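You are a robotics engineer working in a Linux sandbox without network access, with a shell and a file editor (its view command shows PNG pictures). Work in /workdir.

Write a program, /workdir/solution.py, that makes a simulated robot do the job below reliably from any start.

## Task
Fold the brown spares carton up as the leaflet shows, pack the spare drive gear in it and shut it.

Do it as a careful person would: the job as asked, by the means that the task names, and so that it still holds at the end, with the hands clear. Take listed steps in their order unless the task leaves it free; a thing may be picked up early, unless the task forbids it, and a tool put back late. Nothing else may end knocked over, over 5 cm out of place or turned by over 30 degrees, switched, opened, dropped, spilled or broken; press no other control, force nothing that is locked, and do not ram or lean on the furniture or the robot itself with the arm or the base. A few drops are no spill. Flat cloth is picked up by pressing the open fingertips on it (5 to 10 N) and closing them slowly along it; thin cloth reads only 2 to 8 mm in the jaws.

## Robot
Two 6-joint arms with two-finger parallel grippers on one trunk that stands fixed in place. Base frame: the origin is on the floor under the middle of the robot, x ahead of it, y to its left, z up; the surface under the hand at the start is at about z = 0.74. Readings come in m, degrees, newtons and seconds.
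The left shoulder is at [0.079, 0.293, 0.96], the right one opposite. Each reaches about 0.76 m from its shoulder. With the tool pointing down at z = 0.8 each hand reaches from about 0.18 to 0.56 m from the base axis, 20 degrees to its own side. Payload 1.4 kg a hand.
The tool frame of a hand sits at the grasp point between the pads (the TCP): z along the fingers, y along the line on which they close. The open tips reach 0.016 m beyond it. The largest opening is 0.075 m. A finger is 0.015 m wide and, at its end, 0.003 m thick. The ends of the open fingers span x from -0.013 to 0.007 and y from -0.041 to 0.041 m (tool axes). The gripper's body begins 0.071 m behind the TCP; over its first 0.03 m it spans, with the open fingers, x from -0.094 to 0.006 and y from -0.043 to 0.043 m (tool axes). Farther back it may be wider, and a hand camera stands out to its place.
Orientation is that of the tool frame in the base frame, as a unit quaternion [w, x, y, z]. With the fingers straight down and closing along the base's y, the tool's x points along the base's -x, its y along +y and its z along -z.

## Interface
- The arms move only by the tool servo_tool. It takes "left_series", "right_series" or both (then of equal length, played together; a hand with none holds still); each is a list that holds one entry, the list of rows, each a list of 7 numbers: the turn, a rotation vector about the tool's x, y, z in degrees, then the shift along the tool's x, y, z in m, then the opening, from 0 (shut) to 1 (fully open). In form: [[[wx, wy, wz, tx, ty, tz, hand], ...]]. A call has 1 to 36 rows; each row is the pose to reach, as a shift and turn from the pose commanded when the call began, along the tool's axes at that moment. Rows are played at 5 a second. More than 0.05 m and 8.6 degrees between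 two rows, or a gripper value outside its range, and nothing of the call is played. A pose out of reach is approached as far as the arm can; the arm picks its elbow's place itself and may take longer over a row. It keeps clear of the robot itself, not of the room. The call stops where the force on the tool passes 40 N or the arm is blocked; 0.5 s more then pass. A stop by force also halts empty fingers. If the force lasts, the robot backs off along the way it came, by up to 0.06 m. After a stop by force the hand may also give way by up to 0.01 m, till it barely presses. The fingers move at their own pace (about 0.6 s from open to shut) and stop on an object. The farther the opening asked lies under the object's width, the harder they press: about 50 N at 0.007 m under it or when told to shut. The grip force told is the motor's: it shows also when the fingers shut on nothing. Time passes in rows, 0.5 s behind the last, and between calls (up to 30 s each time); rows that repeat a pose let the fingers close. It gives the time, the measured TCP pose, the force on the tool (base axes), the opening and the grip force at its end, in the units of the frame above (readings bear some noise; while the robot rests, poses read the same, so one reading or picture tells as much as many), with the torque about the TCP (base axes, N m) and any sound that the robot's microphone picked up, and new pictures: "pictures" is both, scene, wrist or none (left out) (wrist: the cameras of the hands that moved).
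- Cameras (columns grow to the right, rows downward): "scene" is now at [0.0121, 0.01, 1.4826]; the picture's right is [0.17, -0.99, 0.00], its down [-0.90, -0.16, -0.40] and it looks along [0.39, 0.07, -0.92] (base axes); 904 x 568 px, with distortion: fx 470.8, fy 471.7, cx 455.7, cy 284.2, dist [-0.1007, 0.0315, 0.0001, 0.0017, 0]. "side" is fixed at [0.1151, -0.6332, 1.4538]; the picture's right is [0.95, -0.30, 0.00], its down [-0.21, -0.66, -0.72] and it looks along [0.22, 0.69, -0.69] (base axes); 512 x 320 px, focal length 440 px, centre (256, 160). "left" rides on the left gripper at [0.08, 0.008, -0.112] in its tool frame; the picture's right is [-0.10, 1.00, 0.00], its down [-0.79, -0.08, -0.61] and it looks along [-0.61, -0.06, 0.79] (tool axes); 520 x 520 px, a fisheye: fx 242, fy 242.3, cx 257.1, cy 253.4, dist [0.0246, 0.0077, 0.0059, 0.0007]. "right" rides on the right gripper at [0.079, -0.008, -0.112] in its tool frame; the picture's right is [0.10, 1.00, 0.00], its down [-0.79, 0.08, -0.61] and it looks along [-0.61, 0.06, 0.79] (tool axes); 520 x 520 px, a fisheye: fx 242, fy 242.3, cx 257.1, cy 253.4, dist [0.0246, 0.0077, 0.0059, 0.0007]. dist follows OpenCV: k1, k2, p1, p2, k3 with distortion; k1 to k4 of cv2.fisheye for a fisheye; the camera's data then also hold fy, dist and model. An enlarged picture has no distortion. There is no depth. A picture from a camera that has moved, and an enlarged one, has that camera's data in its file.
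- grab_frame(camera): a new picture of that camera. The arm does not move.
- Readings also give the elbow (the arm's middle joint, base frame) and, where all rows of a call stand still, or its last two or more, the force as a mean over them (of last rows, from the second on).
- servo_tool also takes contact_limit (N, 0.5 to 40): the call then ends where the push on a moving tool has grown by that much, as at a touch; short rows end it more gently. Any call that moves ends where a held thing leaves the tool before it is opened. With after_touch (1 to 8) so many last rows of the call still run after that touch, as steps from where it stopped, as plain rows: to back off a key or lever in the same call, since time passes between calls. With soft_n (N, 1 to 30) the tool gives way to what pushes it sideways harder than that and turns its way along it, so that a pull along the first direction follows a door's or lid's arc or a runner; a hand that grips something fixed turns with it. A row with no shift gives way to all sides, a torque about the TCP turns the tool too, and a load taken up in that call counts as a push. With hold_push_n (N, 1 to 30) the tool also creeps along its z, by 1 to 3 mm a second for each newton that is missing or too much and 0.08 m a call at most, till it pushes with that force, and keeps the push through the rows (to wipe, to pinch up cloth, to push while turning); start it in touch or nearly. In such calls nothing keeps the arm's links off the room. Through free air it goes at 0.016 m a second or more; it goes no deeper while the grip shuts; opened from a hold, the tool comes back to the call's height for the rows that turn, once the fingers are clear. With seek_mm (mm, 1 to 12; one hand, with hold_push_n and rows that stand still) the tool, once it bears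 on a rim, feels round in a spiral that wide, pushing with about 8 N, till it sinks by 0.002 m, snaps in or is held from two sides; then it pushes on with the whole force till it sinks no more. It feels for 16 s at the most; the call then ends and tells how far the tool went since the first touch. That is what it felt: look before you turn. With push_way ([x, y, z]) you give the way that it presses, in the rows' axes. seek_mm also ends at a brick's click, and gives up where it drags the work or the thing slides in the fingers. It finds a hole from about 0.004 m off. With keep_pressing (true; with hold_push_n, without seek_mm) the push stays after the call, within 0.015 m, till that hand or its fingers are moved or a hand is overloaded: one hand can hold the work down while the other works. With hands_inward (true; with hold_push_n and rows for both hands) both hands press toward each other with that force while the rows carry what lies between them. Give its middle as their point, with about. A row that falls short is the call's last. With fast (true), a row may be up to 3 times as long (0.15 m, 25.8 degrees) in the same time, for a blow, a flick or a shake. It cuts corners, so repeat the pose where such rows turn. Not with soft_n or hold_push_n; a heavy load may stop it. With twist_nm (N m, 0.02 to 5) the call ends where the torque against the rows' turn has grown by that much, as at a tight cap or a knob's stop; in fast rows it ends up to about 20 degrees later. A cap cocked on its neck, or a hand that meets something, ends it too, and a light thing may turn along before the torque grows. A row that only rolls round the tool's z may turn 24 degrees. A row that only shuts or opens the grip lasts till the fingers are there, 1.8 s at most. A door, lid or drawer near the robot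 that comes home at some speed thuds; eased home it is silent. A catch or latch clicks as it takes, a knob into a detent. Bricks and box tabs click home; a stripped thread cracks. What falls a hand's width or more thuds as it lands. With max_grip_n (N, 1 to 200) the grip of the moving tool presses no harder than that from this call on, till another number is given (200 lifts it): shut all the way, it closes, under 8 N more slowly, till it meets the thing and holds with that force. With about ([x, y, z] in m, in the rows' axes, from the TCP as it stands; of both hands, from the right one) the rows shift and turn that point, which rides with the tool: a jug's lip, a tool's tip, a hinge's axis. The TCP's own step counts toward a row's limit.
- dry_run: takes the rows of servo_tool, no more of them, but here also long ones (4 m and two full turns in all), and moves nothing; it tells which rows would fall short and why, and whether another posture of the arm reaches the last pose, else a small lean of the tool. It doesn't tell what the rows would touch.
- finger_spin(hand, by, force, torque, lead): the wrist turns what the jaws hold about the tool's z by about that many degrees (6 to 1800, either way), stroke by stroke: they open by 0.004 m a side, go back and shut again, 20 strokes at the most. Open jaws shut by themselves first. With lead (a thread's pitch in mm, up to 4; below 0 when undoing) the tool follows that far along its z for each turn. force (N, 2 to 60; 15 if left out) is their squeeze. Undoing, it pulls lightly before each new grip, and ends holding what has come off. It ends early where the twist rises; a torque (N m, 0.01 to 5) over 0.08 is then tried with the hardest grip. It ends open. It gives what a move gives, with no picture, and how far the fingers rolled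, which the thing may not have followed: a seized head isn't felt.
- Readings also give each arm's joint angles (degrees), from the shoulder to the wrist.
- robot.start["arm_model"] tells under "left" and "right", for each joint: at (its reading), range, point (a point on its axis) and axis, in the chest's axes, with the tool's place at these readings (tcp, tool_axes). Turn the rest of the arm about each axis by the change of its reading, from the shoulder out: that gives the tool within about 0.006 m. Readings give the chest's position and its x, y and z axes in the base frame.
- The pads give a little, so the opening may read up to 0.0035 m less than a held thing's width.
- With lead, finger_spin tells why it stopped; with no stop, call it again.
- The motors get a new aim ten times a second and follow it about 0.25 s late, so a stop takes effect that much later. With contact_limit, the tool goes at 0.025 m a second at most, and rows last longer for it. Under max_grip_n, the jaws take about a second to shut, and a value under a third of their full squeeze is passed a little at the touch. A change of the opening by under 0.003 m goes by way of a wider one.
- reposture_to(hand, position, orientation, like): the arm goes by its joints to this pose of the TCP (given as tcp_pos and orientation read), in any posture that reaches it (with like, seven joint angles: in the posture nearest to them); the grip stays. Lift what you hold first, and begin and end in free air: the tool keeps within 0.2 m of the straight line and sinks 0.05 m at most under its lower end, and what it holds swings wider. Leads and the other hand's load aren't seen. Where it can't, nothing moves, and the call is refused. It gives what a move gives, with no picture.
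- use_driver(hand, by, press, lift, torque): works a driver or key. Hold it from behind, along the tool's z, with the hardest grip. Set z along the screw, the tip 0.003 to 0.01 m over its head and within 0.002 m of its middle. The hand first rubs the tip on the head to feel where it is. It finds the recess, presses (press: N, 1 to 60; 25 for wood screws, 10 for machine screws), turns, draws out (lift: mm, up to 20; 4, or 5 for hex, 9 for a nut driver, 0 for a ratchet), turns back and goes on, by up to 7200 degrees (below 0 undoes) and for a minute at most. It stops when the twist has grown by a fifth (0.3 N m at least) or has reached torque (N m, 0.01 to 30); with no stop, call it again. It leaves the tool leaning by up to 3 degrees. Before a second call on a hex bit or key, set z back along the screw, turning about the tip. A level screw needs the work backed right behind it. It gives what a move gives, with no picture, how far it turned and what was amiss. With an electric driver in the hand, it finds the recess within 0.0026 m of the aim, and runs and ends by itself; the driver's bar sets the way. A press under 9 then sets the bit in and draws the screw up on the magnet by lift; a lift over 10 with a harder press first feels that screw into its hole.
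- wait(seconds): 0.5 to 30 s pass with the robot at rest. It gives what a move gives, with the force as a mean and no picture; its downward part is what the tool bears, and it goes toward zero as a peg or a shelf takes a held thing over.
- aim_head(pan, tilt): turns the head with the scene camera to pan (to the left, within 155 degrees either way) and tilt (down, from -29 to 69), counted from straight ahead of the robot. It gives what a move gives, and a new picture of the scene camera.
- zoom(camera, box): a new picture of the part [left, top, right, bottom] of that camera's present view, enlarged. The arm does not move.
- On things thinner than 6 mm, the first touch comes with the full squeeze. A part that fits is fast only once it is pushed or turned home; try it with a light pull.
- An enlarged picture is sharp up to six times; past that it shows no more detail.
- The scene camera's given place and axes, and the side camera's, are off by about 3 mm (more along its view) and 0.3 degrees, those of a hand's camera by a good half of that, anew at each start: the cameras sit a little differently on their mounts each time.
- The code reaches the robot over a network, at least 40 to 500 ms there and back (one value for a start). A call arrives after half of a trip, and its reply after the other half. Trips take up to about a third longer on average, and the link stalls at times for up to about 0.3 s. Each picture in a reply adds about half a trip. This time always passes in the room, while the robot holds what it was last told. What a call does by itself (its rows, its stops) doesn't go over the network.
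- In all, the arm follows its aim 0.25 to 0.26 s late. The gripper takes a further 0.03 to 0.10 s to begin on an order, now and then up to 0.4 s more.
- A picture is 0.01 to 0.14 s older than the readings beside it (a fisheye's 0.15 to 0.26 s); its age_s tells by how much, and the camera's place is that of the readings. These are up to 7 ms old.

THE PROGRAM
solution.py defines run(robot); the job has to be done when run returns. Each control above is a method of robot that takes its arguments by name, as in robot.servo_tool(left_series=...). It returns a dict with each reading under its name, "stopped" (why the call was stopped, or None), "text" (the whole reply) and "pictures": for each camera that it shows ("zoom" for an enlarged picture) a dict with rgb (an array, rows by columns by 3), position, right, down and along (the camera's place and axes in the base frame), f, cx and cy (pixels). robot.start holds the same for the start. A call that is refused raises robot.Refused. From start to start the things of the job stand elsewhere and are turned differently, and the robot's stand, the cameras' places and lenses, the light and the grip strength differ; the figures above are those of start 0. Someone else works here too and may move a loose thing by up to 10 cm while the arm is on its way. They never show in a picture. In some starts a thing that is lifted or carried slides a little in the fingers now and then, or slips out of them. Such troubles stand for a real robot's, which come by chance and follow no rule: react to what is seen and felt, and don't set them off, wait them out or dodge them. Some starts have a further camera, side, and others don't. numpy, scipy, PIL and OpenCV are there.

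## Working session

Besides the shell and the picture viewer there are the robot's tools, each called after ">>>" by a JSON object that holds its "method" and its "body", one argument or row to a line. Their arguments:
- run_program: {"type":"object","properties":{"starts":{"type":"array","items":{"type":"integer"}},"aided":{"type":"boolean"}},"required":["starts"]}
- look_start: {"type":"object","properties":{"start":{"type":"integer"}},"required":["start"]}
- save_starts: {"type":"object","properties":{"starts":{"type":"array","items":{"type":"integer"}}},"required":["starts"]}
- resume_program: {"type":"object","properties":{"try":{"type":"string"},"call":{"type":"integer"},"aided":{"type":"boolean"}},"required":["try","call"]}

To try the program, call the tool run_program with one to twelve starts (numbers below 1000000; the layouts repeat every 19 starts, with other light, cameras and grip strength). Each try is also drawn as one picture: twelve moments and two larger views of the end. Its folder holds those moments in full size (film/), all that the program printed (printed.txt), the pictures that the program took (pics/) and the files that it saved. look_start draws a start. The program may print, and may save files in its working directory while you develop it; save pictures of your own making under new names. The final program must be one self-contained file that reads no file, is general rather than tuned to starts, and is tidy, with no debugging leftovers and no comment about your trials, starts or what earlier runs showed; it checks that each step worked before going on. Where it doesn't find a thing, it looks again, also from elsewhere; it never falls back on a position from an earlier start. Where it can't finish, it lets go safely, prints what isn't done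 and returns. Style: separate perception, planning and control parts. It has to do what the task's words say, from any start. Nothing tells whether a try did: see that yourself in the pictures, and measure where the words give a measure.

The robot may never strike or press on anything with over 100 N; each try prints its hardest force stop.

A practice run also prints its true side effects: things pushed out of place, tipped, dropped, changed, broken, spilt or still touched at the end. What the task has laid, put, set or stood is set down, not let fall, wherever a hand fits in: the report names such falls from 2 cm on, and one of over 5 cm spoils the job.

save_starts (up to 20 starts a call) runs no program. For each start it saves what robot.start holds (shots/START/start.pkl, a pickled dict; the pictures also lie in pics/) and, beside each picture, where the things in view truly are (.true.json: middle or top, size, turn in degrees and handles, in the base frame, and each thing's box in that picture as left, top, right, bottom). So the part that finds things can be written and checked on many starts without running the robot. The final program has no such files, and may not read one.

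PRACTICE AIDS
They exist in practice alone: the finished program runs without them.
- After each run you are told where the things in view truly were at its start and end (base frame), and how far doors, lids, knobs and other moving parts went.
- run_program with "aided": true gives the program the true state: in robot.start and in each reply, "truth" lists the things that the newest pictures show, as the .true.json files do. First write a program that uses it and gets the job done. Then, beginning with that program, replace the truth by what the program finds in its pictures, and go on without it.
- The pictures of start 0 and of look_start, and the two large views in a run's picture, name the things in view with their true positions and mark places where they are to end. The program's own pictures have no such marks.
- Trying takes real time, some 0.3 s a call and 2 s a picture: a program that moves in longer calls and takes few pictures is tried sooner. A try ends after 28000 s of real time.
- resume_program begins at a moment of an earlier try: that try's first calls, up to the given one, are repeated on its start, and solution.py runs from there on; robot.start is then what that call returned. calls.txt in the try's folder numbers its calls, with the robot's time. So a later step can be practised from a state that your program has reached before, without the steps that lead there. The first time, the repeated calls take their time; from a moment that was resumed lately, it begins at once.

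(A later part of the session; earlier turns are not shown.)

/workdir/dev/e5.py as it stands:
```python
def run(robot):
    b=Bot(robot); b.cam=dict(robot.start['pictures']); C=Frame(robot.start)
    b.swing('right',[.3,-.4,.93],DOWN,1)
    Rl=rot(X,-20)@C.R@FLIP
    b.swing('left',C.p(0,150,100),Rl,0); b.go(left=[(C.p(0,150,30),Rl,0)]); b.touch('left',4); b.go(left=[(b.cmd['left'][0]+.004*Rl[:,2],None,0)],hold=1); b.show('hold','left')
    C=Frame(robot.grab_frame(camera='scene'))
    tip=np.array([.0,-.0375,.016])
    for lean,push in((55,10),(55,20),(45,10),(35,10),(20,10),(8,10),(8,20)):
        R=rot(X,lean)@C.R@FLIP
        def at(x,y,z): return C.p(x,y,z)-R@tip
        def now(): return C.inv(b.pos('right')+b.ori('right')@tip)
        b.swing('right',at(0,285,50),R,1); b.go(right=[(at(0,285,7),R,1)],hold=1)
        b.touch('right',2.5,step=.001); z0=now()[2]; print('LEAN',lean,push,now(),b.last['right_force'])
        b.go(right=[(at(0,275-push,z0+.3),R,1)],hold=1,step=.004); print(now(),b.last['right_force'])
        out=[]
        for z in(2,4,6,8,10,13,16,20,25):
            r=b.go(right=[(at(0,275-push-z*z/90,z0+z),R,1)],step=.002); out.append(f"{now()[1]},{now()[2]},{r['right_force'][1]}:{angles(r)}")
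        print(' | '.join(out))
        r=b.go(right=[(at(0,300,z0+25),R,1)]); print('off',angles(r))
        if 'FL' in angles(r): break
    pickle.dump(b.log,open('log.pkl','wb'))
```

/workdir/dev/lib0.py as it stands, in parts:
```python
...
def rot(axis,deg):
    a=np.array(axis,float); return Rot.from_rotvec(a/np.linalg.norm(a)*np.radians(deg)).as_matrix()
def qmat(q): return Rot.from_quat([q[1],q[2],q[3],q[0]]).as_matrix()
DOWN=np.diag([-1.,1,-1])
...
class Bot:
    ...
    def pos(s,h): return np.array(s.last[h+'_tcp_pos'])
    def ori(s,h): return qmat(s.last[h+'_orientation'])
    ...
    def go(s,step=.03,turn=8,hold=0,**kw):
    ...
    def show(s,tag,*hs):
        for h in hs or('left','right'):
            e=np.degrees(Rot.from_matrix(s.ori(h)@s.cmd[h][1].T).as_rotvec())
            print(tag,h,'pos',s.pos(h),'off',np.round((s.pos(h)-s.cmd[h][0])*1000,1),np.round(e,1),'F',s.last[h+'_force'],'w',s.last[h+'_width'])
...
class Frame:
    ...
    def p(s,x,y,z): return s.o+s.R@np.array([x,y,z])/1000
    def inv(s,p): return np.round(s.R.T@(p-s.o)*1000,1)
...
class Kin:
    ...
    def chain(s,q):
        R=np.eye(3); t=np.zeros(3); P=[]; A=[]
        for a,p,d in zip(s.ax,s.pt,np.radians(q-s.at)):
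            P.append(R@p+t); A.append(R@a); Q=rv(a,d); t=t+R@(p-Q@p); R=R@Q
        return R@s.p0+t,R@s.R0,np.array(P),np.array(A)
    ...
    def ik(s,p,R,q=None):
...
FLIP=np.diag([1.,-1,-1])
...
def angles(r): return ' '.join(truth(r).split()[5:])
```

>>> {"method": "run_program", "body": {
  "starts": [13],
  "aided": true
}}

```text
start 13: the program ran to its end; ended at 44 s after 30 calls; force stops 0; side effects: spares carton lid is still touched; picture: runs/010_start13/film.png
truly, at the start (base frame, m): brown spares carton middle [0.319, -0.048, 0.741], turned -177.0 degrees; spare drive gear middle [0.301, 0.349, 0.759], turned 88.0 degrees; brown spares carton inside top [0.319, -0.05, 0.743], turned -177.0 degrees; brown spares carton right side middle [0.215, -0.054, 0.741], turned to -0.0 degrees (shut 90.0, open 0.0); brown spares carton back wall middle [0.323, -0.137, 0.741], turned to -0.0 degrees (shut 90.0, open 0.0); brown spares carton right back ear middle [0.22, -0.141, 0.741], turned to 0.0 degrees (shut 90.0, open 0.0); brown spares carton front wall middle [0.314, 0.041, 0.741], turned to -0.0 degrees (shut 90.0, open 0.0); brown spares carton right front ear middle [0.211, 0.034, 0.741], turned to -0.0 degrees (shut 90.0, open 0.0); brown spares carton wall top middle [0.313, 0.072, 0.741], turned to -0.0 degrees (shut 90.0, open 0.0); brown spares carton inner wall middle [0.311, 0.102, 0.741], turned to -0.0 degrees (shut 90.0, open 0.0); brown spares carton left side middle [0.423, -0.043, 0.741], turned to -0.0 degrees (shut 90.0, open 0.0); brown spares carton lid middle [0.328, -0.221, 0.741], turned to -0.0 degrees (shut 90.0, open 0.0); brown spares carton left back ear middle [0.427, -0.13, 0.741], turned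 to 0.0 degrees (shut 90.0, open 0.0); brown spares carton right lid wing middle [0.236, -0.229, 0.741], turned to 0.0 degrees (shut 90.0, open 0.0); brown spares carton left front ear middle [0.418, 0.045, 0.741], turned to -0.0 degrees (shut 90.0, open 0.0); brown spares carton left lid wing middle [0.42, -0.219, 0.741], turned to 0.0 degrees (shut 90.0, open 0.0)
truly, at the end (base frame, m): brown spares carton middle [0.319, -0.046, 0.742], turned -177.0 degrees; spare drive gear middle [0.301, 0.349, 0.759], turned 88.0 degrees; brown spares carton inside top [0.319, -0.047, 0.743], turned -177.0 degrees; brown spares carton lid middle [0.327, -0.219, 0.741], turned to 0.1 degrees (shut 90.0, open 0.0); brown spares carton back wall middle [0.323, -0.135, 0.741], turned to -0.0 degrees (shut 90.0, open 0.0); brown spares carton lid flap middle [0.331, -0.298, 0.742], turned to 1.1 degrees (shut 90.0, open 0.0); brown spares carton left lid wing middle [0.419, -0.217, 0.742], turned to 0.1 degrees (shut 90.0, open 0.0); brown spares carton left back ear middle [0.427, -0.128, 0.742], turned to 0.0 degrees (shut 90.0, open 0.0); brown spares carton right lid wing middle [0.235, -0.226, 0.742], turned to 0.1 degrees (shut 90.0, open 0.0); brown spares carton right back ear middle [0.219, -0.138, 0.742], turned to -0.0 degrees (shut 90.0, open 0.0); brown spares carton left side middle [0.423, -0.041, 0.741], turned to 0.0 degrees (shut 90.0, open 0.0); brown spares carton right side middle [0.215, -0.051, 0.742], turned to -0.0 degrees (shut 90.0, open 0.0); brown spares carton front wall middle [0.314, 0.043, 0.742], turned to 0.0 degrees (shut 90.0, open 0.0); brown spares carton left front ear middle [0.418, 0.047, 0.742], turned to 0.0 degrees (shut 90.0, open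 0.0); brown spares carton right front ear middle [0.211, 0.037, 0.742], turned to 0.0 degrees (shut 90.0, open 0.0); brown spares carton wall top middle [0.313, 0.074, 0.742], turned to -0.0 degrees (shut 90.0, open 0.0)
truly, parts that move: brown spares carton right side turns from 90 (shut) to 0 (open) degrees: -0 at the start, -0 to -0 on the way, -0 at the end; brown spares carton back wall turns from 90 (shut) to 0 (open) degrees: -0 at the start, -0 to -0 on the way, -0 at the end; brown spares carton right back ear turns from 90 (shut) to 0 (open) degrees: 0 at the start, 0 to 0 on the way, -0 at the end; brown spares carton front wall turns from 90 (shut) to 0 (open) degrees: -0 at the start, -0 to -0 on the way, 0 at the end; brown spares carton right front ear turns from 90 (shut) to 0 (open) degrees: -0 at the start, -0 to -0 on the way, 0 at the end; brown spares carton wall top turns from 90 (shut) to 0 (open) degrees: -0 at the start, -0 to -0 on the way, -0 at the end; brown spares carton inner wall turns from 90 (shut) to 0 (open) degrees: -0 at the start, -0 to -0 on the way, -0 at the end; brown spares carton left side turns from 90 (shut) to 0 (open) degrees: -0 at the start, -0 to -0 on the way, 0 at the end
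hold left pos [ 0.3256 -0.1993  0.7686] off [-1.3 -0.1  8.4] [-0.5  0.8 -0.2] F [-1.5, 6.4, 9.8] w 0.0
LEAN 55 10 [  0.7 284.6   0.4] [-0.4, -0.6, 5.0]
[  0.7 274.    0.5] [1.4, -12.2, 8.8]
273.8,0.7,-9.1: | 273.9,1.0,-10.6: | 273.9,1.4,-10.7: | 274.1,1.7,-8.4: | 274.3,2.9,-7.3:FL=1 | 267.2,9.7,-1.9:FL=1 | 263.1,15.6,-1.6:FL=1 | 261.2,20.4,-2.3:FL=1 | 257.6,24.9,-1.7:FL=1
off FL=1
```

```bash
cd /workdir; sed -i "s/if 'FL' in angles(r): break/if any(a.startswith('FL=') and int(a[3:])>6 for a in angles(r).split()): break/; s/((55,10),(55,20),(45,10),(35,10),(20,10),(8,10),(8,20))/((35,8),(20,8),(20,20),(8,8),(8,20),(0,8),(0,20))/" dev/e5.py; cat dev/lib0.py dev/e5.py > solution.py
```

```text
(no output)
```

>>> {"method": "run_program", "body": {
  "starts": [13],
  "aided": true
}}

```text
start 13: the program ran to its end; ended at 224 s after 172 calls; force stops 0; side effects: spares carton lid is still touched; picture: runs/011_start13/film.png
truly, at the start (base frame, m): brown spares carton middle [0.319, -0.048, 0.741], turned -177.0 degrees; spare drive gear middle [0.301, 0.349, 0.759], turned 88.0 degrees; brown spares carton inside top [0.319, -0.05, 0.743], turned -177.0 degrees; brown spares carton right side middle [0.215, -0.054, 0.741], turned to -0.0 degrees (shut 90.0, open 0.0); brown spares carton back wall middle [0.323, -0.137, 0.741], turned to -0.0 degrees (shut 90.0, open 0.0); brown spares carton right back ear middle [0.22, -0.141, 0.741], turned to 0.0 degrees (shut 90.0, open 0.0); brown spares carton front wall middle [0.314, 0.041, 0.741], turned to -0.0 degrees (shut 90.0, open 0.0); brown spares carton right front ear middle [0.211, 0.034, 0.741], turned to -0.0 degrees (shut 90.0, open 0.0); brown spares carton wall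 top middle [0.313, 0.072, 0.741], turned to -0.0 degrees (shut 90.0, open 0.0); brown spares carton inner wall middle [0.311, 0.102, 0.741], turned to -0.0 degrees (shut 90.0, open 0.0); brown spares carton left side middle [0.423, -0.043, 0.741], turned to -0.0 degrees (shut 90.0, open 0.0); brown spares carton lid middle [0.328, -0.221, 0.741], turned to -0.0 degrees (shut 90.0, open 0.0); brown spares carton left back ear middle [0.427, -0.13, 0.741], turned to 0.0 degrees (shut 90.0, open 0.0); brown spares carton right lid wing middle [0.236, -0.229, 0.741], turned to 0.0 degrees (shut 90.0, open 0.0); brown spares carton left front ear middle [0.418, 0.045, 0.741], turned to -0.0 degrees (shut 90.0, open 0.0); brown spares carton left lid wing middle [0.42, -0.219, 0.741], turned to 0.0 degrees (shut 90.0, open 0.0)
truly, at the end (base frame, m): brown spares carton middle [0.319, -0.052, 0.742], turned -177.0 degrees; spare drive gear middle [0.301, 0.349, 0.759], turned 88.0 degrees; brown spares carton inside top [0.319, -0.054, 0.743], turned -177.0 degrees; brown spares carton lid middle [0.328, -0.225, 0.741], turned to 0.0 degrees (shut 90.0, open 0.0); brown spares carton lid flap middle [0.333, -0.304, 0.743], turned to 4.5 degrees (shut 90.0, open 0.0); brown spares carton back wall middle [0.324, -0.141, 0.741], turned to -0.0 degrees (shut 90.0, open 0.0); brown spares carton left lid wing middle [0.42, -0.223, 0.742], turned to 0.2 degrees (shut 90.0, open 0.0); brown spares carton right lid wing middle [0.237, -0.233, 0.742], turned to 0.1 degrees (shut 90.0, open 0.0); brown spares carton left back ear middle [0.428, -0.134, 0.742], turned to 0.0 degrees (shut 90.0, open 0.0); brown spares carton right back ear middle [0.22, -0.145, 0.742], turned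 to 0.0 degrees (shut 90.0, open 0.0); brown spares carton left side middle [0.423, -0.047, 0.742], turned to 0.0 degrees (shut 90.0, open 0.0); brown spares carton right side middle [0.215, -0.058, 0.742], turned to -0.0 degrees (shut 90.0, open 0.0); brown spares carton front wall middle [0.315, 0.037, 0.742], turned to 0.0 degrees (shut 90.0, open 0.0); brown spares carton left front ear middle [0.419, 0.041, 0.742], turned to 0.0 degrees (shut 90.0, open 0.0); brown spares carton right front ear middle [0.211, 0.03, 0.742], turned to 0.0 degrees (shut 90.0, open 0.0); brown spares carton wall top middle [0.313, 0.068, 0.742], turned to -0.0 degrees (shut 90.0, open 0.0)
truly, parts that move: brown spares carton right side turns from 90 (shut) to 0 (open) degrees: -0 at the start, -0 to -0 on the way, -0 at the end; brown spares carton back wall turns from 90 (shut) to 0 (open) degrees: -0 at the start, -0.1 to -0 on the way, -0 at the end; brown spares carton right back ear turns from 90 (shut) to 0 (open) degrees: 0 at the start, 0 to 0 on the way, 0 at the end; brown spares carton front wall turns from 90 (shut) to 0 (open) degrees: -0 at the start, -0 to -0 on the way, 0 at the end; brown spares carton right front ear turns from 90 (shut) to 0 (open) degrees: -0 at the start, -0 to -0 on the way, 0 at the end; brown spares carton wall top turns from 90 (shut) to 0 (open) degrees: -0 at the start, -0 to -0 on the way, -0 at the end; brown spares carton inner wall turns from 90 (shut) to 0 (open) degrees: -0 at the start, -0 to -0 on the way, -0 at the end; brown spares carton left side turns from 90 (shut) to 0 (open) degrees: -0 at the start, -0 to -0 on the way, 0 at the end
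hold left pos [ 0.3261 -0.1995  0.7689] off [-0.8 -0.3  8.7] [-0.8  0.6 -0.3] F [3.9, -3.1, 10.5] w 0.0
LEAN 35 8 [  0.6 285.6   0.4] [3.2, -2.1, 6.1]
[  0.8 282.6   0.4] [1.2, -9.2, 13.4]
277.1,0.9,-3.1: | 276.8,1.5,-5.5: | 276.7,1.9,-4.8: | 269.0,6.8,-1.8: | 267.8,10.0,-0.8: | 267.2,12.8,0.0: | 266.0,15.8,-0.8: | 265.0,20.2,-1.9: | 262.0,25.8,-1.8:
off 
LEAN 20 8 [  0.2 285.1  -0. ] [-0.4, -0.1, 5.8]
[  0.2 276.    0.6] [1.4, -4.1, -0.9]
275.8,2.0,-2.9:FL=1 | 272.3,4.8,-0.2:FL=1 | 269.6,6.6,-0.9:FL=1 | 270.0,7.5,-1.3:FL=1 | 267.7,9.9,-0.9:FL=1 | 267.0,13.3,-0.5:FL=1 | 266.7,16.2,-1.1:FL=1 | 265.3,20.0,-0.1:FL=1 | 262.0,24.7,-1.0:FL=1
off FL=1
LEAN 20 20 [  0.  285.7  -0.2] [-2.0, -1.5, 9.7]
[ -0.3 274.9   0.3] [2.2, -7.7, 2.2]
274.9,1.1,-8.2:FL=1 | 274.7,2.3,-6.4:FL=2 | 275.1,4.3,-5.3:FL=5 | 274.4,7.0,-6.7:FL=8 | 273.8,9.6,-7.6:FL=11 | 273.6,11.7,-6.9:FL=13 | 257.6,14.5,-0.3: | 252.2,20.4,-0.6: | 250.2,24.8,-0.8:
off 
LEAN 8 8 [ -0.4 284.3  -0.7] [-0.5, 0.5, 8.2]
[  0.3 274.7   1.1] [1.6, -3.2, -1.5]
274.6,2.9,-4.4:FL=3 | 274.3,4.0,-3.5:FL=4 | 270.1,6.2,-0.9: | 267.3,8.5,-0.5: | 266.4,10.2,-0.5: | 265.8,13.3,-0.3: | 265.5,16.3,-0.7: | 263.9,20.2,-0.3: | 261.0,25.0,-0.7:
off 
LEAN 8 20 [ -0.3 285.2  -0.6] [-1.0, -0.8, 5.5]
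[  0.3 273.3   2.6] [0.7, -6.9, -3.0]
272.9,3.3,-8.0:FL=4 | 272.6,5.0,-7.2:FL=7 | 272.9,6.4,-5.4:FL=8 | 272.4,9.6,-6.0:FL=12 | 272.3,11.0,-5.5:FL=13 | 271.2,14.3,-7.9:LID=1 FL=16 | 270.7,17.4,-7.5:LID=1 FL=19 | 255.0,20.2,-0.4:FL=5 | 249.7,24.8,-0.8:FL=5
off FL=5
LEAN 0 8 [ -0.1 283.3   0.8] [1.2, -0.9, 8.3]
[ -1.9 279.6   6. ] [2.2, -6.8, 8.9]
273.4,5.4,-2.3:FL=5 | 273.1,6.3,-2.8:FL=6 | 267.5,8.1,-0.8:FL=6 | 266.9,10.1,-0.5:FL=6 | 266.8,12.1,-1.0:FL=6 | 265.2,15.0,-0.3:FL=6 | 264.5,18.4,-0.7:FL=6 | 263.4,22.4,0.0:FL=6 | 260.9,27.4,0.0:FL=6
off FL=6
LEAN 0 20 [ -0.6 284.5   1.5] [-2.0, -1.2, 8.7]
[  0.4 257.8   4.1] [-1.9, 0.0, 0.6]
256.9,4.7,-1.2:FL=4 | 254.9,6.3,-0.5:FL=4 | 254.2,7.6,-0.9:FL=4 | 254.5,9.5,-0.1:FL=4 | 254.5,11.8,-0.8:FL=4 | 254.7,13.3,0.1:FL=4 | 257.9,17.4,-1.5:FL=4 | 260.6,22.3,-3.0:FL=4 | 260.6,24.3,-4.2:FL=4
off FL=4
```

```bash
cd /workdir; cat > dev/an1.py <<'E'
import sys,pickle,json
exec(open('/workdir/dev/lib0.py').read())
st=pickle.load(open('/workdir/shots/13/start.pkl','rb')); K=Kin(st,'right')
log=pickle.load(open('/workdir/runs/011_start13/log.pkl','rb'))
D=[];T=[]
for cmd,r in log:
    h='right'; q0=np.array(r[h+'_joint angles'])[K.k]
    q=K.ik(np.array(r[h+'_tcp_pos']),qmat(r[h+'_orientation']),q0); qc=K.ik(*cmd[h][:2],q); p,R,P,A=K.chain(q)
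    tau=np.cross(A,p-P)@np.array(r[h+'_force'])+A@np.array(r[h+'_ft_torque'])
    D.append(q-qc); T.append(tau)
    a=angles(r)
    if 'FL=1' in a and 'FL=1 ' not in a+' ' or 'FL=8' in a or 'FL=7' in a: print(a,r[h+'_force'],np.round(q-qc,1),np.round(tau,2))
D=np.radians(D);T=np.array(T)
for j in range(6):
    k=np.polyfit(D[:,j],T[:,j],1); print(j,k,'res',np.std(T[:,j]-np.polyval(k,D[:,j])),'range',np.degrees(D[:,j]).min(),np.degrees(D[:,j]).max(),T[:,j].min(),T[:,j].max())
E
python3 dev/an1.py
cat > dev/e6.py <<'E'
def run(robot):
    b=Bot(robot); b.cam=dict(robot.start['pictures']); C=Frame(robot.start)
    b.swing('right',[.3,-.4,.93],DOWN,1)
    Rl=rot(X,-20)@C.R@FLIP
    b.swing('left',C.p(0,170,100),Rl,0); b.go(left=[(C.p(0,170,30),Rl,0)]); b.touch('left',4); b.go(left=[(b.cmd['left'][0]+.008*Rl[:,2],None,0)],hold=1); b.show('hold','left')
    C=Frame(robot.grab_frame(camera='scene'))
    tip=np.array([.0,-.0375,.016])
    R=rot(X,15)@C.R@FLIP
    def at(x,y,z): return C.p(x,y,z)-R@tip
    def now(): return C.inv(b.pos('right')+b.ori('right')@tip)
    def say(t): print(t,now(),b.last['right_force'],angles(b.last))
    def arc(a,r): return at(0,229.6+r*np.cos(np.radians(a)),1.5+r*np.sin(np.radians(a)))
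    b.swing('right',at(0,285,50),R,1); b.go(right=[(at(0,285,7),R,1)],hold=1)
    b.touch('right',2.5,step=.001); z0=now()[2]; say('touch')
    b.go(right=[(at(0,250,z0+.3),R,1)],hold=1,step=.004); say('push')
    b.go(right=[(at(0,248,z0+12),R,1),(at(0,243,z0+24),R,1)]); say('lift')
    b.go(right=[(at(0,300,z0+24),R,1)]); say('off')
    for a in(45,60,75,90,105,120,135):
        b.go(right=[(at(0,290,6),R,1)]); b.go(right=[(arc(8,42),R,1)]+[(arc(t,36),R,1) for t in range(15,a+1,15)],step=.006,hold=2); say(a)
        b.go(right=[(arc(t,38),R,1) for t in range(a,0,-15)]+[(at(0,290,12),R,1)],step=.01); say('back')
        if a==90:
            for i in range(2): b.last=robot.wait(seconds=20); say('wait')
    pickle.dump(b.log,open('log.pkl','wb'))
E
cat dev/lib0.py dev/e6.py > solution.py
```

```text
FL=8 [0.0, -6.7, -2.7] [-0.3 -0.1 -0.1 -0.1  5.4 -1.2] [-1.86  0.52  0.04 -0.31  1.32 -0.27]
FL=11 [2.0, -7.6, -3.6] [-0.3 -0.2 -0.2  0.   5.4 -1.2] [-2.11  0.35 -0.72 -0.86  1.42 -0.35]
FL=13 [1.8, -6.9, -2.1] [-0.4 -0.1 -0.1 -0.3  5.4 -1.3] [-1.94  0.09 -0.73 -0.66  1.36 -0.27]
FL=7 [-0.7, -7.2, -2.1] [-0.1  0.2 -0.2  0.3  5.1 -1.2] [-1.99  0.72  0.67  0.14  1.24 -0.26]
FL=8 [-1.4, -5.4, -2.6] [-0.1  0.4 -0.3  0.3  5.2 -1.2] [-1.48  0.91  0.95  0.21  1.04 -0.2 ]
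FL=12 [-0.4, -6.0, -2.7] [-0.1  0.2 -0.4  0.6  5.2 -1.1] [-1.68  0.75  0.56 -0.02  1.16 -0.21]
FL=13 [2.4, -5.5, -2.8] [-0.2  0.2 -0.2  0.3  5.1 -1.2] [-1.57  0.29 -0.56 -0.64  1.05 -0.21]
LID=1 FL=16 [2.0, -7.9, -4.2] [-0.1  0.  -0.1  0.2  5.1 -1.2] [-2.22  0.71 -0.19 -0.62  1.42 -0.31]
LID=1 FL=19 [-0.6, -7.5, -2.6] [-0.2 -0.1  0.1  0.1  5.1 -1.4] [-2.07  0.78  0.69  0.07  1.3  -0.27]
0 [110.0849  -0.459 ] res 0.5255460128299955 range -0.5197211021183481 0.4736118789415578 -2.400587493155262 0.48010550826262655
1 [97.9997  0.2044] res 0.6702568166640982 range -0.6770202574511437 0.959380042256086 -4.117217038860867 3.8874216511944524
2 [-6.1794 -0.0336] res 0.7145344834627284 range -0.9898951269715468 0.9366046473937645 -2.890484608178761 1.8609794629367342
3 [32.4464 -0.1667] res 0.41272584641873766 range -1.1639789791202588 1.2607094560473158 -1.2330827099763069 1.2436571711849587
4 [14.0351 -0.0168] res 0.12043936215840836 range -0.27746536655691045 5.401210830780698 -0.31566484476633816 1.5508721073459404
5 [ 9.8859 -0.0351] res 0.061307402645020444 range -1.3676262404195825 1.9119172983558883 -0.34922183355681513 0.33723630472330424
```

>>> {"method": "run_program", "body": {
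  "starts": [13],
  "aided": true
}}

```text
start 13: the program crashed; ended at 4 s after 1 calls; force stops 0; side effects: none; picture: runs/012_start13/film.png
truly, at the start (base frame, m): brown spares carton middle [0.319, -0.048, 0.741], turned -177.0 degrees; spare drive gear middle [0.301, 0.349, 0.759], turned 88.0 degrees; brown spares carton inside top [0.319, -0.05, 0.743], turned -177.0 degrees; brown spares carton right side middle [0.215, -0.054, 0.741], turned to -0.0 degrees (shut 90.0, open 0.0); brown spares carton back wall middle [0.323, -0.137, 0.741], turned to -0.0 degrees (shut 90.0, open 0.0); brown spares carton right back ear middle [0.22, -0.141, 0.741], turned to 0.0 degrees (shut 90.0, open 0.0); brown spares carton front wall middle [0.314, 0.041, 0.741], turned to -0.0 degrees (shut 90.0, open 0.0); brown spares carton right front ear middle [0.211, 0.034, 0.741], turned to -0.0 degrees (shut 90.0, open 0.0); brown spares carton wall top middle [0.313, 0.072, 0.741], turned to -0.0 degrees (shut 90.0, open 0.0); brown spares carton inner wall middle [0.311, 0.102, 0.741], turned to -0.0 degrees (shut 90.0, open 0.0); brown spares carton left side middle [0.423, -0.043, 0.741], turned to -0.0 degrees (shut 90.0, open 0.0); brown spares carton lid middle [0.328, -0.221, 0.741], turned to -0.0 degrees (shut 90.0, open 0.0); brown spares carton left back ear middle [0.427, -0.13, 0.741], turned to 0.0 degrees (shut 90.0, open 0.0); brown spares carton right lid wing middle [0.236, -0.229, 0.741], turned to 0.0 degrees (shut 90.0, open 0.0); brown spares carton left front ear middle [0.418, 0.045, 0.741], turned to -0.0 degrees (shut 90.0, open 0.0); brown spares carton left lid wing middle [0.42, -0.219, 0.741], turned to 0.0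 degrees (shut 90.0, open 0.0)
truly, at the end (base frame, m): brown spares carton middle [0.319, -0.048, 0.741], turned -177.0 degrees; spare drive gear middle [0.301, 0.349, 0.759], turned 88.0 degrees; brown spares carton inside top [0.319, -0.05, 0.743], turned -177.0 degrees; brown spares carton lid flap middle [0.332, -0.3, 0.741], turned to -0.0 degrees (shut 90.0, open 0.0); brown spares carton inner wall middle [0.311, 0.102, 0.741], turned to -0.0 degrees (shut 90.0, open 0.0); brown spares carton lid middle [0.328, -0.221, 0.741], turned to -0.0 degrees (shut 90.0, open 0.0); brown spares carton right lid wing middle [0.236, -0.229, 0.741], turned to 0.0 degrees (shut 90.0, open 0.0); brown spares carton wall top middle [0.313, 0.072, 0.741], turned to -0.0 degrees (shut 90.0, open 0.0); brown spares carton front wall middle [0.314, 0.041, 0.741], turned to -0.0 degrees (shut 90.0, open 0.0); brown spares carton left lid wing middle [0.42, -0.219, 0.741], turned to 0.0 degrees (shut 90.0, open 0.0); brown spares carton right front ear middle [0.211, 0.034, 0.741], turned to -0.0 degrees (shut 90.0, open 0.0); brown spares carton left front ear middle [0.418, 0.045, 0.741], turned to -0.0 degrees (shut 90.0, open 0.0); brown spares carton back wall middle [0.323, -0.137, 0.741], turned to -0.0 degrees (shut 90.0, open 0.0); brown spares carton right back ear middle [0.22, -0.141, 0.741], turned to 0.0 degrees (shut 90.0, open 0.0); brown spares carton right side middle [0.215, -0.054, 0.741], turned to -0.0 degrees (shut 90.0, open 0.0); brown spares carton left back ear middle [0.427, -0.13, 0.741], turned to 0.0 degrees (shut 90.0, open 0.0)
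truly, parts that move: brown spares carton right side turns from 90 (shut) to 0 (open) degrees: -0 at the start, -0 to -0 on the way, -0 at the end; brown spares carton back wall turns from 90 (shut) to 0 (open) degrees: -0 at the start, -0 to -0 on the way, -0 at the end; brown spares carton right back ear turns from 90 (shut) to 0 (open) degrees: 0 at the start, 0 to 0 on the way, 0 at the end; brown spares carton front wall turns from 90 (shut) to 0 (open) degrees: -0 at the start, -0 to -0 on the way, -0 at the end; brown spares carton right front ear turns from 90 (shut) to 0 (open) degrees: -0 at the start, -0 to -0 on the way, -0 at the end; brown spares carton wall top turns from 90 (shut) to 0 (open) degrees: -0 at the start, -0 to -0 on the way, -0 at the end; brown spares carton inner wall turns from 90 (shut) to 0 (open) degrees: -0 at the start, -0 to -0 on the way, -0 at the end; brown spares carton left side turns from 90 (shut) to 0 (open) degrees: -0 at the start, -0 to -0 on the way, -0 at the end
Traceback (most recent call last):
  File "solution.py", line 130, in run
    b.swing('left',C.p(0,170,100),Rl,0); b.go(left=[(C.p(0,170,30),Rl,0)]); b.touch('left',4); b.go(left=[(b.cmd['left'][0]+.008*Rl[:,2],None,0)],hold=1); b.show('hold','left')
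    ~~~~~~~^^^^^^^^^^^^^^^^^^^^^^^^^^^^
  File "solution.py", line 103, in _swing
    assert K.margin(q1)>1,(h,q1)
           ^^^^^^^^^^^^^^
AssertionError: ('left', None)
```

```bash
cd /workdir; sed -i "s/C.p(0,170,100)/C.p(0,150,90)/; s/C.p(0,170,30)/C.p(0,160,30)/" dev/e6.py; cat dev/lib0.py dev/e6.py > solution.py
```

```text
(no output)
```

>>> {"method": "run_program", "body": {
  "starts": [13],
  "aided": true
}}

```text
start 13: the program ran to its end; ended at 133 s after 45 calls; force stops 0; side effects: spares carton lid is still touched; picture: runs/013_start13/film.png
truly, at the start (base frame, m): brown spares carton middle [0.319, -0.048, 0.741], turned -177.0 degrees; spare drive gear middle [0.301, 0.349, 0.759], turned 88.0 degrees; brown spares carton inside top [0.319, -0.05, 0.743], turned -177.0 degrees; brown spares carton right side middle [0.215, -0.054, 0.741], turned to -0.0 degrees (shut 90.0, open 0.0); brown spares carton back wall middle [0.323, -0.137, 0.741], turned to -0.0 degrees (shut 90.0, open 0.0); brown spares carton right back ear middle [0.22, -0.141, 0.741], turned to 0.0 degrees (shut 90.0, open 0.0); brown spares carton front wall middle [0.314, 0.041, 0.741], turned to -0.0 degrees (shut 90.0, open 0.0); brown spares carton right front ear middle [0.211, 0.034, 0.741], turned to -0.0 degrees (shut 90.0, open 0.0); brown spares carton wall top middle [0.313, 0.072, 0.741], turned to -0.0 degrees (shut 90.0, open 0.0); brown spares carton inner wall middle [0.311, 0.102, 0.741], turned to -0.0 degrees (shut 90.0, open 0.0); brown spares carton left side middle [0.423, -0.043, 0.741], turned to -0.0 degrees (shut 90.0, open 0.0); brown spares carton lid middle [0.328, -0.221, 0.741], turned to -0.0 degrees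 (shut 90.0, open 0.0); brown spares carton left back ear middle [0.427, -0.13, 0.741], turned to 0.0 degrees (shut 90.0, open 0.0); brown spares carton right lid wing middle [0.236, -0.229, 0.741], turned to 0.0 degrees (shut 90.0, open 0.0); brown spares carton left front ear middle [0.418, 0.045, 0.741], turned to -0.0 degrees (shut 90.0, open 0.0); brown spares carton left lid wing middle [0.42, -0.219, 0.741], turned to 0.0 degrees (shut 90.0, open 0.0)
truly, at the end (base frame, m): brown spares carton middle [0.317, -0.047, 0.742], turned -177.0 degrees; spare drive gear middle [0.301, 0.349, 0.759], turned 88.0 degrees; brown spares carton inside top [0.317, -0.048, 0.743], turned -177.0 degrees; brown spares carton lid flap middle [0.331, -0.292, 0.758], turned to 44.7 degrees (shut 90.0, open 0.0); brown spares carton lid middle [0.327, -0.22, 0.741], turned to 0.1 degrees (shut 90.0, open 0.0); brown spares carton back wall middle [0.322, -0.136, 0.741], turned to -0.1 degrees (shut 90.0, open 0.0); brown spares carton left lid wing middle [0.419, -0.217, 0.742], turned to 0.4 degrees (shut 90.0, open 0.0); brown spares carton right lid wing middle [0.235, -0.228, 0.742], turned to 0.2 degrees (shut 90.0, open 0.0); brown spares carton left back ear middle [0.426, -0.128, 0.742], turned to 0.0 degrees (shut 90.0, open 0.0); brown spares carton right back ear middle [0.218, -0.14, 0.742], turned to -0.0 degrees (shut 90.0, open 0.0); brown spares carton left side middle [0.421, -0.041, 0.742], turned to 0.0 degrees (shut 90.0, open 0.0); brown spares carton right side middle [0.213, -0.052, 0.742], turned to -0.0 degrees (shut 90.0, open 0.0); brown spares carton front wall middle [0.312, 0.042, 0.742], turned to 0.0 degrees (shut 90.0, open 0.0); brown spares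 carton left front ear middle [0.416, 0.047, 0.742], turned to 0.0 degrees (shut 90.0, open 0.0); brown spares carton right front ear middle [0.208, 0.035, 0.742], turned to 0.0 degrees (shut 90.0, open 0.0); brown spares carton wall top middle [0.31, 0.073, 0.742], turned to -0.0 degrees (shut 90.0, open 0.0)
truly, parts that move: brown spares carton right side turns from 90 (shut) to 0 (open) degrees: -0 at the start, -0 to -0 on the way, -0 at the end; brown spares carton back wall turns from 90 (shut) to 0 (open) degrees: -0 at the start, -0.1 to -0 on the way, -0.1 at the end; brown spares carton right back ear turns from 90 (shut) to 0 (open) degrees: 0 at the start, 0 to 0 on the way, -0 at the end; brown spares carton front wall turns from 90 (shut) to 0 (open) degrees: -0 at the start, -0 to -0 on the way, 0 at the end; brown spares carton right front ear turns from 90 (shut) to 0 (open) degrees: -0 at the start, -0 to -0 on the way, 0 at the end; brown spares carton wall top turns from 90 (shut) to 0 (open) degrees: -0 at the start, -0 to -0 on the way, -0 at the end; brown spares carton inner wall turns from 90 (shut) to 0 (open) degrees: -0 at the start, -0 to -0 on the way, -0 at the end; brown spares carton left side turns from 90 (shut) to 0 (open) degrees: -0 at the start, -0 to -0 on the way, 0 at the end
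hold left pos [ 0.3278 -0.2089  0.768 ] off [ 0.4  1.6 11.5] [-0.3  0.2 -0.2] F [-1.6, 7.2, 14.4] w 0.0
touch [  0.2 285.1  -0.1] [-1.8, 0.9, 6.6] 
push [  0.1 273.5   0.3] [-3.3, -9.1, 0.4] 
lift [ -0.2 267.3  23.5] [-0.2, -9.5, -0.1] FL=30
off [ -0.3 300.6  22.5] [-4.2, 0.7, 0.9] FL=9
45 [ -1.1 266.9  26.6] [2.3, -4.8, -2.7] FL=36
back [  0.7 293.   12.5] [-1.4, 1.6, -1.1] FL=15
60 [  1.6 257.7  31.6] [0.5, -4.2, -1.7] FL=51
back [ -0.3 291.   10.8] [-2.6, 0.7, 0.7] FL=24
75 [  0.3 245.4  34.7] [-0.2, -2.1, -2.2] FL=68
back [  0.2 292.7  13.4] [-2.2, 0.8, 0.6] FL=34
90 [ -0.5 236.9  36.5] [1.4, -2.9, -1.6] FL=79
back [  0.9 293.3  12.1] [-3.5, 1.1, -0.3] FL=40
wait [  0.6 293.1  11.9] [-0.5, 0.5, 1.0] FL=40
wait [  0.6 292.9  11.8] [-1.1, -0.6, 0.2] FL=39
105 [ -1.4 234.4  37.1] [3.2, -14.5, 6.7] FL=81
back [ -0.6 291.9  12.6] [-1.1, 1.1, 1.3] FL=43
120 [ -1.1 233.4  37.4] [2.2, -20.6, 15.0] FL=80
back [ -0.7 293.3  12.3] [-2.4, 1.0, 0.6] FL=44
135 [ -0.9 231.7  34.7] [0.1, -26.9, 24.7] FL=78
back [  1.3 293.6  13.8] [-3.3, 1.0, 1.1] FL=45
```

```bash
cd /workdir; python3 - <<'E'
s=open('/workdir/dev/e6.py').read()
i=s.index("    for a in(45")
s=s[:i]+"""    b.go(right=[(at(0,290,6),R,1)]); b.go(right=[(arc(8,42),R,1)]+[(arc(t,36),R,1) for t in range(15,76,15)],step=.006,hold=2); say(75)
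    b.go(right=[(at(0,310,40),R,1)]); say('back')
    tip=np.array([.0,0,.016]); R=rot(X,20)@C.R@FLIP
    b.go(right=[(at(0,300,40),R,0)],hold=3)
    for a in(100,120,140,155,170,180,180):
        b.go(right=[(at(0,280,20),R,0)]); b.go(right=[(arc(t,30),R,0) for t in list(range(30,a,15))+[a]],step=.006,hold=2); say(a)
        b.go(right=[(arc(t,32),R,0) for t in range(a,30,-15)]+[(at(0,280,22),R,0)],step=.01); say('back')
    for i in range(3): b.last=robot.wait(seconds=30); say('wait')
"""
s=s.replace("C.p(0,150,90)","C.p(0,110,90)").replace("C.p(0,160,30)","C.p(0,110,30)")
open('/workdir/dev/e7.py','w').write(s)
E
cat dev/lib0.py dev/e7.py > solution.py
```

```text
(no output)
```

>>> {"method": "run_program", "body": {
  "starts": [13],
  "aided": true
}}

```text
start 13: the program ran to its end; ended at 203 s after 51 calls; force stops 0; side effects: spares carton back is still touched; picture: runs/014_start13/film.png
truly, at the start (base frame, m): brown spares carton middle [0.319, -0.048, 0.741], turned -177.0 degrees; spare drive gear middle [0.301, 0.349, 0.759], turned 88.0 degrees; brown spares carton inside top [0.319, -0.05, 0.743], turned -177.0 degrees; brown spares carton right side middle [0.215, -0.054, 0.741], turned to -0.0 degrees (shut 90.0, open 0.0); brown spares carton back wall middle [0.323, -0.137, 0.741], turned to -0.0 degrees (shut 90.0, open 0.0); brown spares carton right back ear middle [0.22, -0.141, 0.741], turned to 0.0 degrees (shut 90.0, open 0.0); brown spares carton front wall middle [0.314, 0.041, 0.741], turned to -0.0 degrees (shut 90.0, open 0.0); brown spares carton right front ear middle [0.211, 0.034, 0.741], turned to -0.0 degrees (shut 90.0, open 0.0); brown spares carton wall top middle [0.313, 0.072,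 0.741], turned to -0.0 degrees (shut 90.0, open 0.0); brown spares carton inner wall middle [0.311, 0.102, 0.741], turned to -0.0 degrees (shut 90.0, open 0.0); brown spares carton left side middle [0.423, -0.043, 0.741], turned to -0.0 degrees (shut 90.0, open 0.0); brown spares carton lid middle [0.328, -0.221, 0.741], turned to -0.0 degrees (shut 90.0, open 0.0); brown spares carton left back ear middle [0.427, -0.13, 0.741], turned to 0.0 degrees (shut 90.0, open 0.0); brown spares carton right lid wing middle [0.236, -0.229, 0.741], turned to 0.0 degrees (shut 90.0, open 0.0); brown spares carton left front ear middle [0.418, 0.045, 0.741], turned to -0.0 degrees (shut 90.0, open 0.0); brown spares carton left lid wing middle [0.42, -0.219, 0.741], turned to 0.0 degrees (shut 90.0, open 0.0)
truly, at the end (base frame, m): brown spares carton middle [0.319, -0.051, 0.741], turned -177.0 degrees; spare drive gear middle [0.301, 0.349, 0.759], turned 88.0 degrees; brown spares carton inside top [0.319, -0.052, 0.743], turned -177.0 degrees; brown spares carton back wall middle [0.323, -0.14, 0.741], turned to -0.0 degrees (shut 90.0, open 0.0); brown spares carton lid flap middle [0.331, -0.303, 0.742], turned to 0.9 degrees (shut 90.0, open 0.0); brown spares carton lid middle [0.327, -0.224, 0.742], turned to 0.2 degrees (shut 90.0, open 0.0); brown spares carton left back ear middle [0.427, -0.133, 0.742], turned to 0.0 degrees (shut 90.0, open 0.0); brown spares carton right back ear middle [0.219, -0.143, 0.741], turned to 0.0 degrees (shut 90.0, open 0.0); brown spares carton left lid wing middle [0.419, -0.222, 0.742], turned to 0.2 degrees (shut 90.0, open 0.0); brown spares carton right lid wing middle [0.235, -0.231, 0.742], turned to 0.1 degrees (shut 90.0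, open 0.0); brown spares carton left side middle [0.423, -0.046, 0.742], turned to 0.0 degrees (shut 90.0, open 0.0); brown spares carton right side middle [0.214, -0.056, 0.742], turned to 0.0 degrees (shut 90.0, open 0.0); brown spares carton front wall middle [0.314, 0.039, 0.742], turned to -0.0 degrees (shut 90.0, open 0.0); brown spares carton left front ear middle [0.418, 0.042, 0.742], turned to -0.0 degrees (shut 90.0, open 0.0); brown spares carton right front ear middle [0.21, 0.032, 0.742], turned to -0.0 degrees (shut 90.0, open 0.0); brown spares carton wall top middle [0.313, 0.069, 0.742], turned to -0.0 degrees (shut 90.0, open 0.0)
truly, parts that move: brown spares carton right side turns from 90 (shut) to 0 (open) degrees: -0 at the start, -0 to -0 on the way, 0 at the end; brown spares carton back wall turns from 90 (shut) to 0 (open) degrees: -0 at the start, -0.1 to -0 on the way, -0 at the end; brown spares carton right back ear turns from 90 (shut) to 0 (open) degrees: 0 at the start, 0 to 0 on the way, 0 at the end; brown spares carton front wall turns from 90 (shut) to 0 (open) degrees: -0 at the start, -0 to -0 on the way, -0 at the end; brown spares carton right front ear turns from 90 (shut) to 0 (open) degrees: -0 at the start, -0 to -0 on the way, -0 at the end; brown spares carton wall top turns from 90 (shut) to 0 (open) degrees: -0 at the start, -0 to -0 on the way, -0 at the end; brown spares carton inner wall turns from 90 (shut) to 0 (open) degrees: -0 at the start, -0 to -0 on the way, -0 at the end; brown spares carton left side turns from 90 (shut) to 0 (open) degrees: -0 at the start, -0 to -0 on the way, 0 at the end
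hold left pos [ 0.3241 -0.159   0.7661] off [-0.7  1.6 11.6] [-0.3  0.7 -0.2] F [-1.9, 9.0, 18.4] w 0.0
touch [  1.2 285.8  -0.4] [-1.5, 0.2, 6.0] 
push [  0.5 273.7   0.3] [1.8, -8.9, -0.6] 
lift [  0.3 271.4  23.1] [0.5, -11.6, -1.0] LID=8 FL=2
off [ -2.  299.6  25. ] [-1.2, 0.5, -1.0] FL=1
75 [ -0.5 240.4  36.5] [0.7, -0.1, -1.7] FL=1
back [ -0.5 312.3  40.7] [-4.0, 1.0, 0.9] FL=1
100 [  1.3 224.3  31.7] [2.2, -0.3, -2.1] FL=1
back [ -0.6 279.8  23.2] [-1.7, 1.3, 1.0] FL=1
120 [  0.1 216.9  27.9] [0.7, -0.7, 1.2] FL=1
back [ -0.2 278.7  21.3] [-1.8, 1.3, 1.1] FL=1
140 [  0.  208.3  20.7] [0.6, -0.5, 1.1] FL=1
back [ -1.5 280.8  23.2] [-0.9, 1.4, 0.3] FL=1
155 [  1.  204.1  15. ] [-0.8, -0.9, 0.7] FL=1
back [ -0.3 281.1  21.8] [0.1, 0.2, 0.8] FL=1
170 [  0.1 202.5   6.8] [-0.6, 0.0, 1.1] FL=1
back [ -0.6 280.7  21.1] [-3.4, 0.6, 0.4] FL=1
180 [  0.7 201.8   2.2] [1.0, -0.2, 5.4] FL=1
back [  0.6 280.5  21.2] [-1.7, 1.1, 0.6] FL=1
180 [  1.1 201.8   2.3] [-1.8, -0.4, 4.5] FL=1
back [ -0.4 280.9  22.1] [0.9, 0.2, 0.2] FL=1
wait [  0.1 280.6  22.1] [-0.4, 0.0, 0.4] FL=1
wait [  0.2 280.6  22. ] [0.1, -0.1, 0.4] FL=1
wait [  0.2 280.7  22. ] [0.5, -0.1, -0.3] FL=1
```

```bash
cd /workdir; cat > top.py <<'E'
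import pickle, json, numpy as np, cv2
def proj(c,P):
    d=P-c['position']; z=d@c['along']; x,y=d@c['right']/z,d@c['down']/z
    k=c['dist']; r2=x*x+y*y; f=1+k[0]*r2+k[1]*r2*r2
    return c['f']*(x*f+2*k[2]*x*y+k[3]*(r2+2*x*x))+c['cx'],c['fy']*(y*f+k[2]*(r2+2*y*y)+2*k[3]*x*y)+c['cy']
ims=[];S=330
for s in range(19):
    c=pickle.load(open(f'shots/{s}/start.pkl','rb'))['pictures']['scene']
    Y,X=np.meshgrid(np.arange(.55,-.65,-1/S),np.arange(.8,.05,-1/S))
    u,v=proj(c,np.stack([X,Y,0*X+.74],-1))
    o=cv2.remap(c['rgb'][:,:,::-1],u.astype('f'),v.astype('f'),cv2.INTER_LINEAR)
    px=lambda x,y:(int((.55-y)*S),int((.8-x)*S))
    cv2.rectangle(o,px(.31+.131,.178),px(.31-.131,-.275),(0,0,255),1); cv2.line(o,px(.5,.55),px(.5,-.65),(0,255,255),1)
    cv2.putText(o,str(s),(5,25),0,.9,(0,0,255),2); ims.append(o)
ims.append(ims[0]*0)
cv2.imwrite('pics/ov.png',np.vstack([np.hstack(ims[i*4:i*4+4]) for i in range(5)]))
E
python3 top.py
```

```text
(no output)
```

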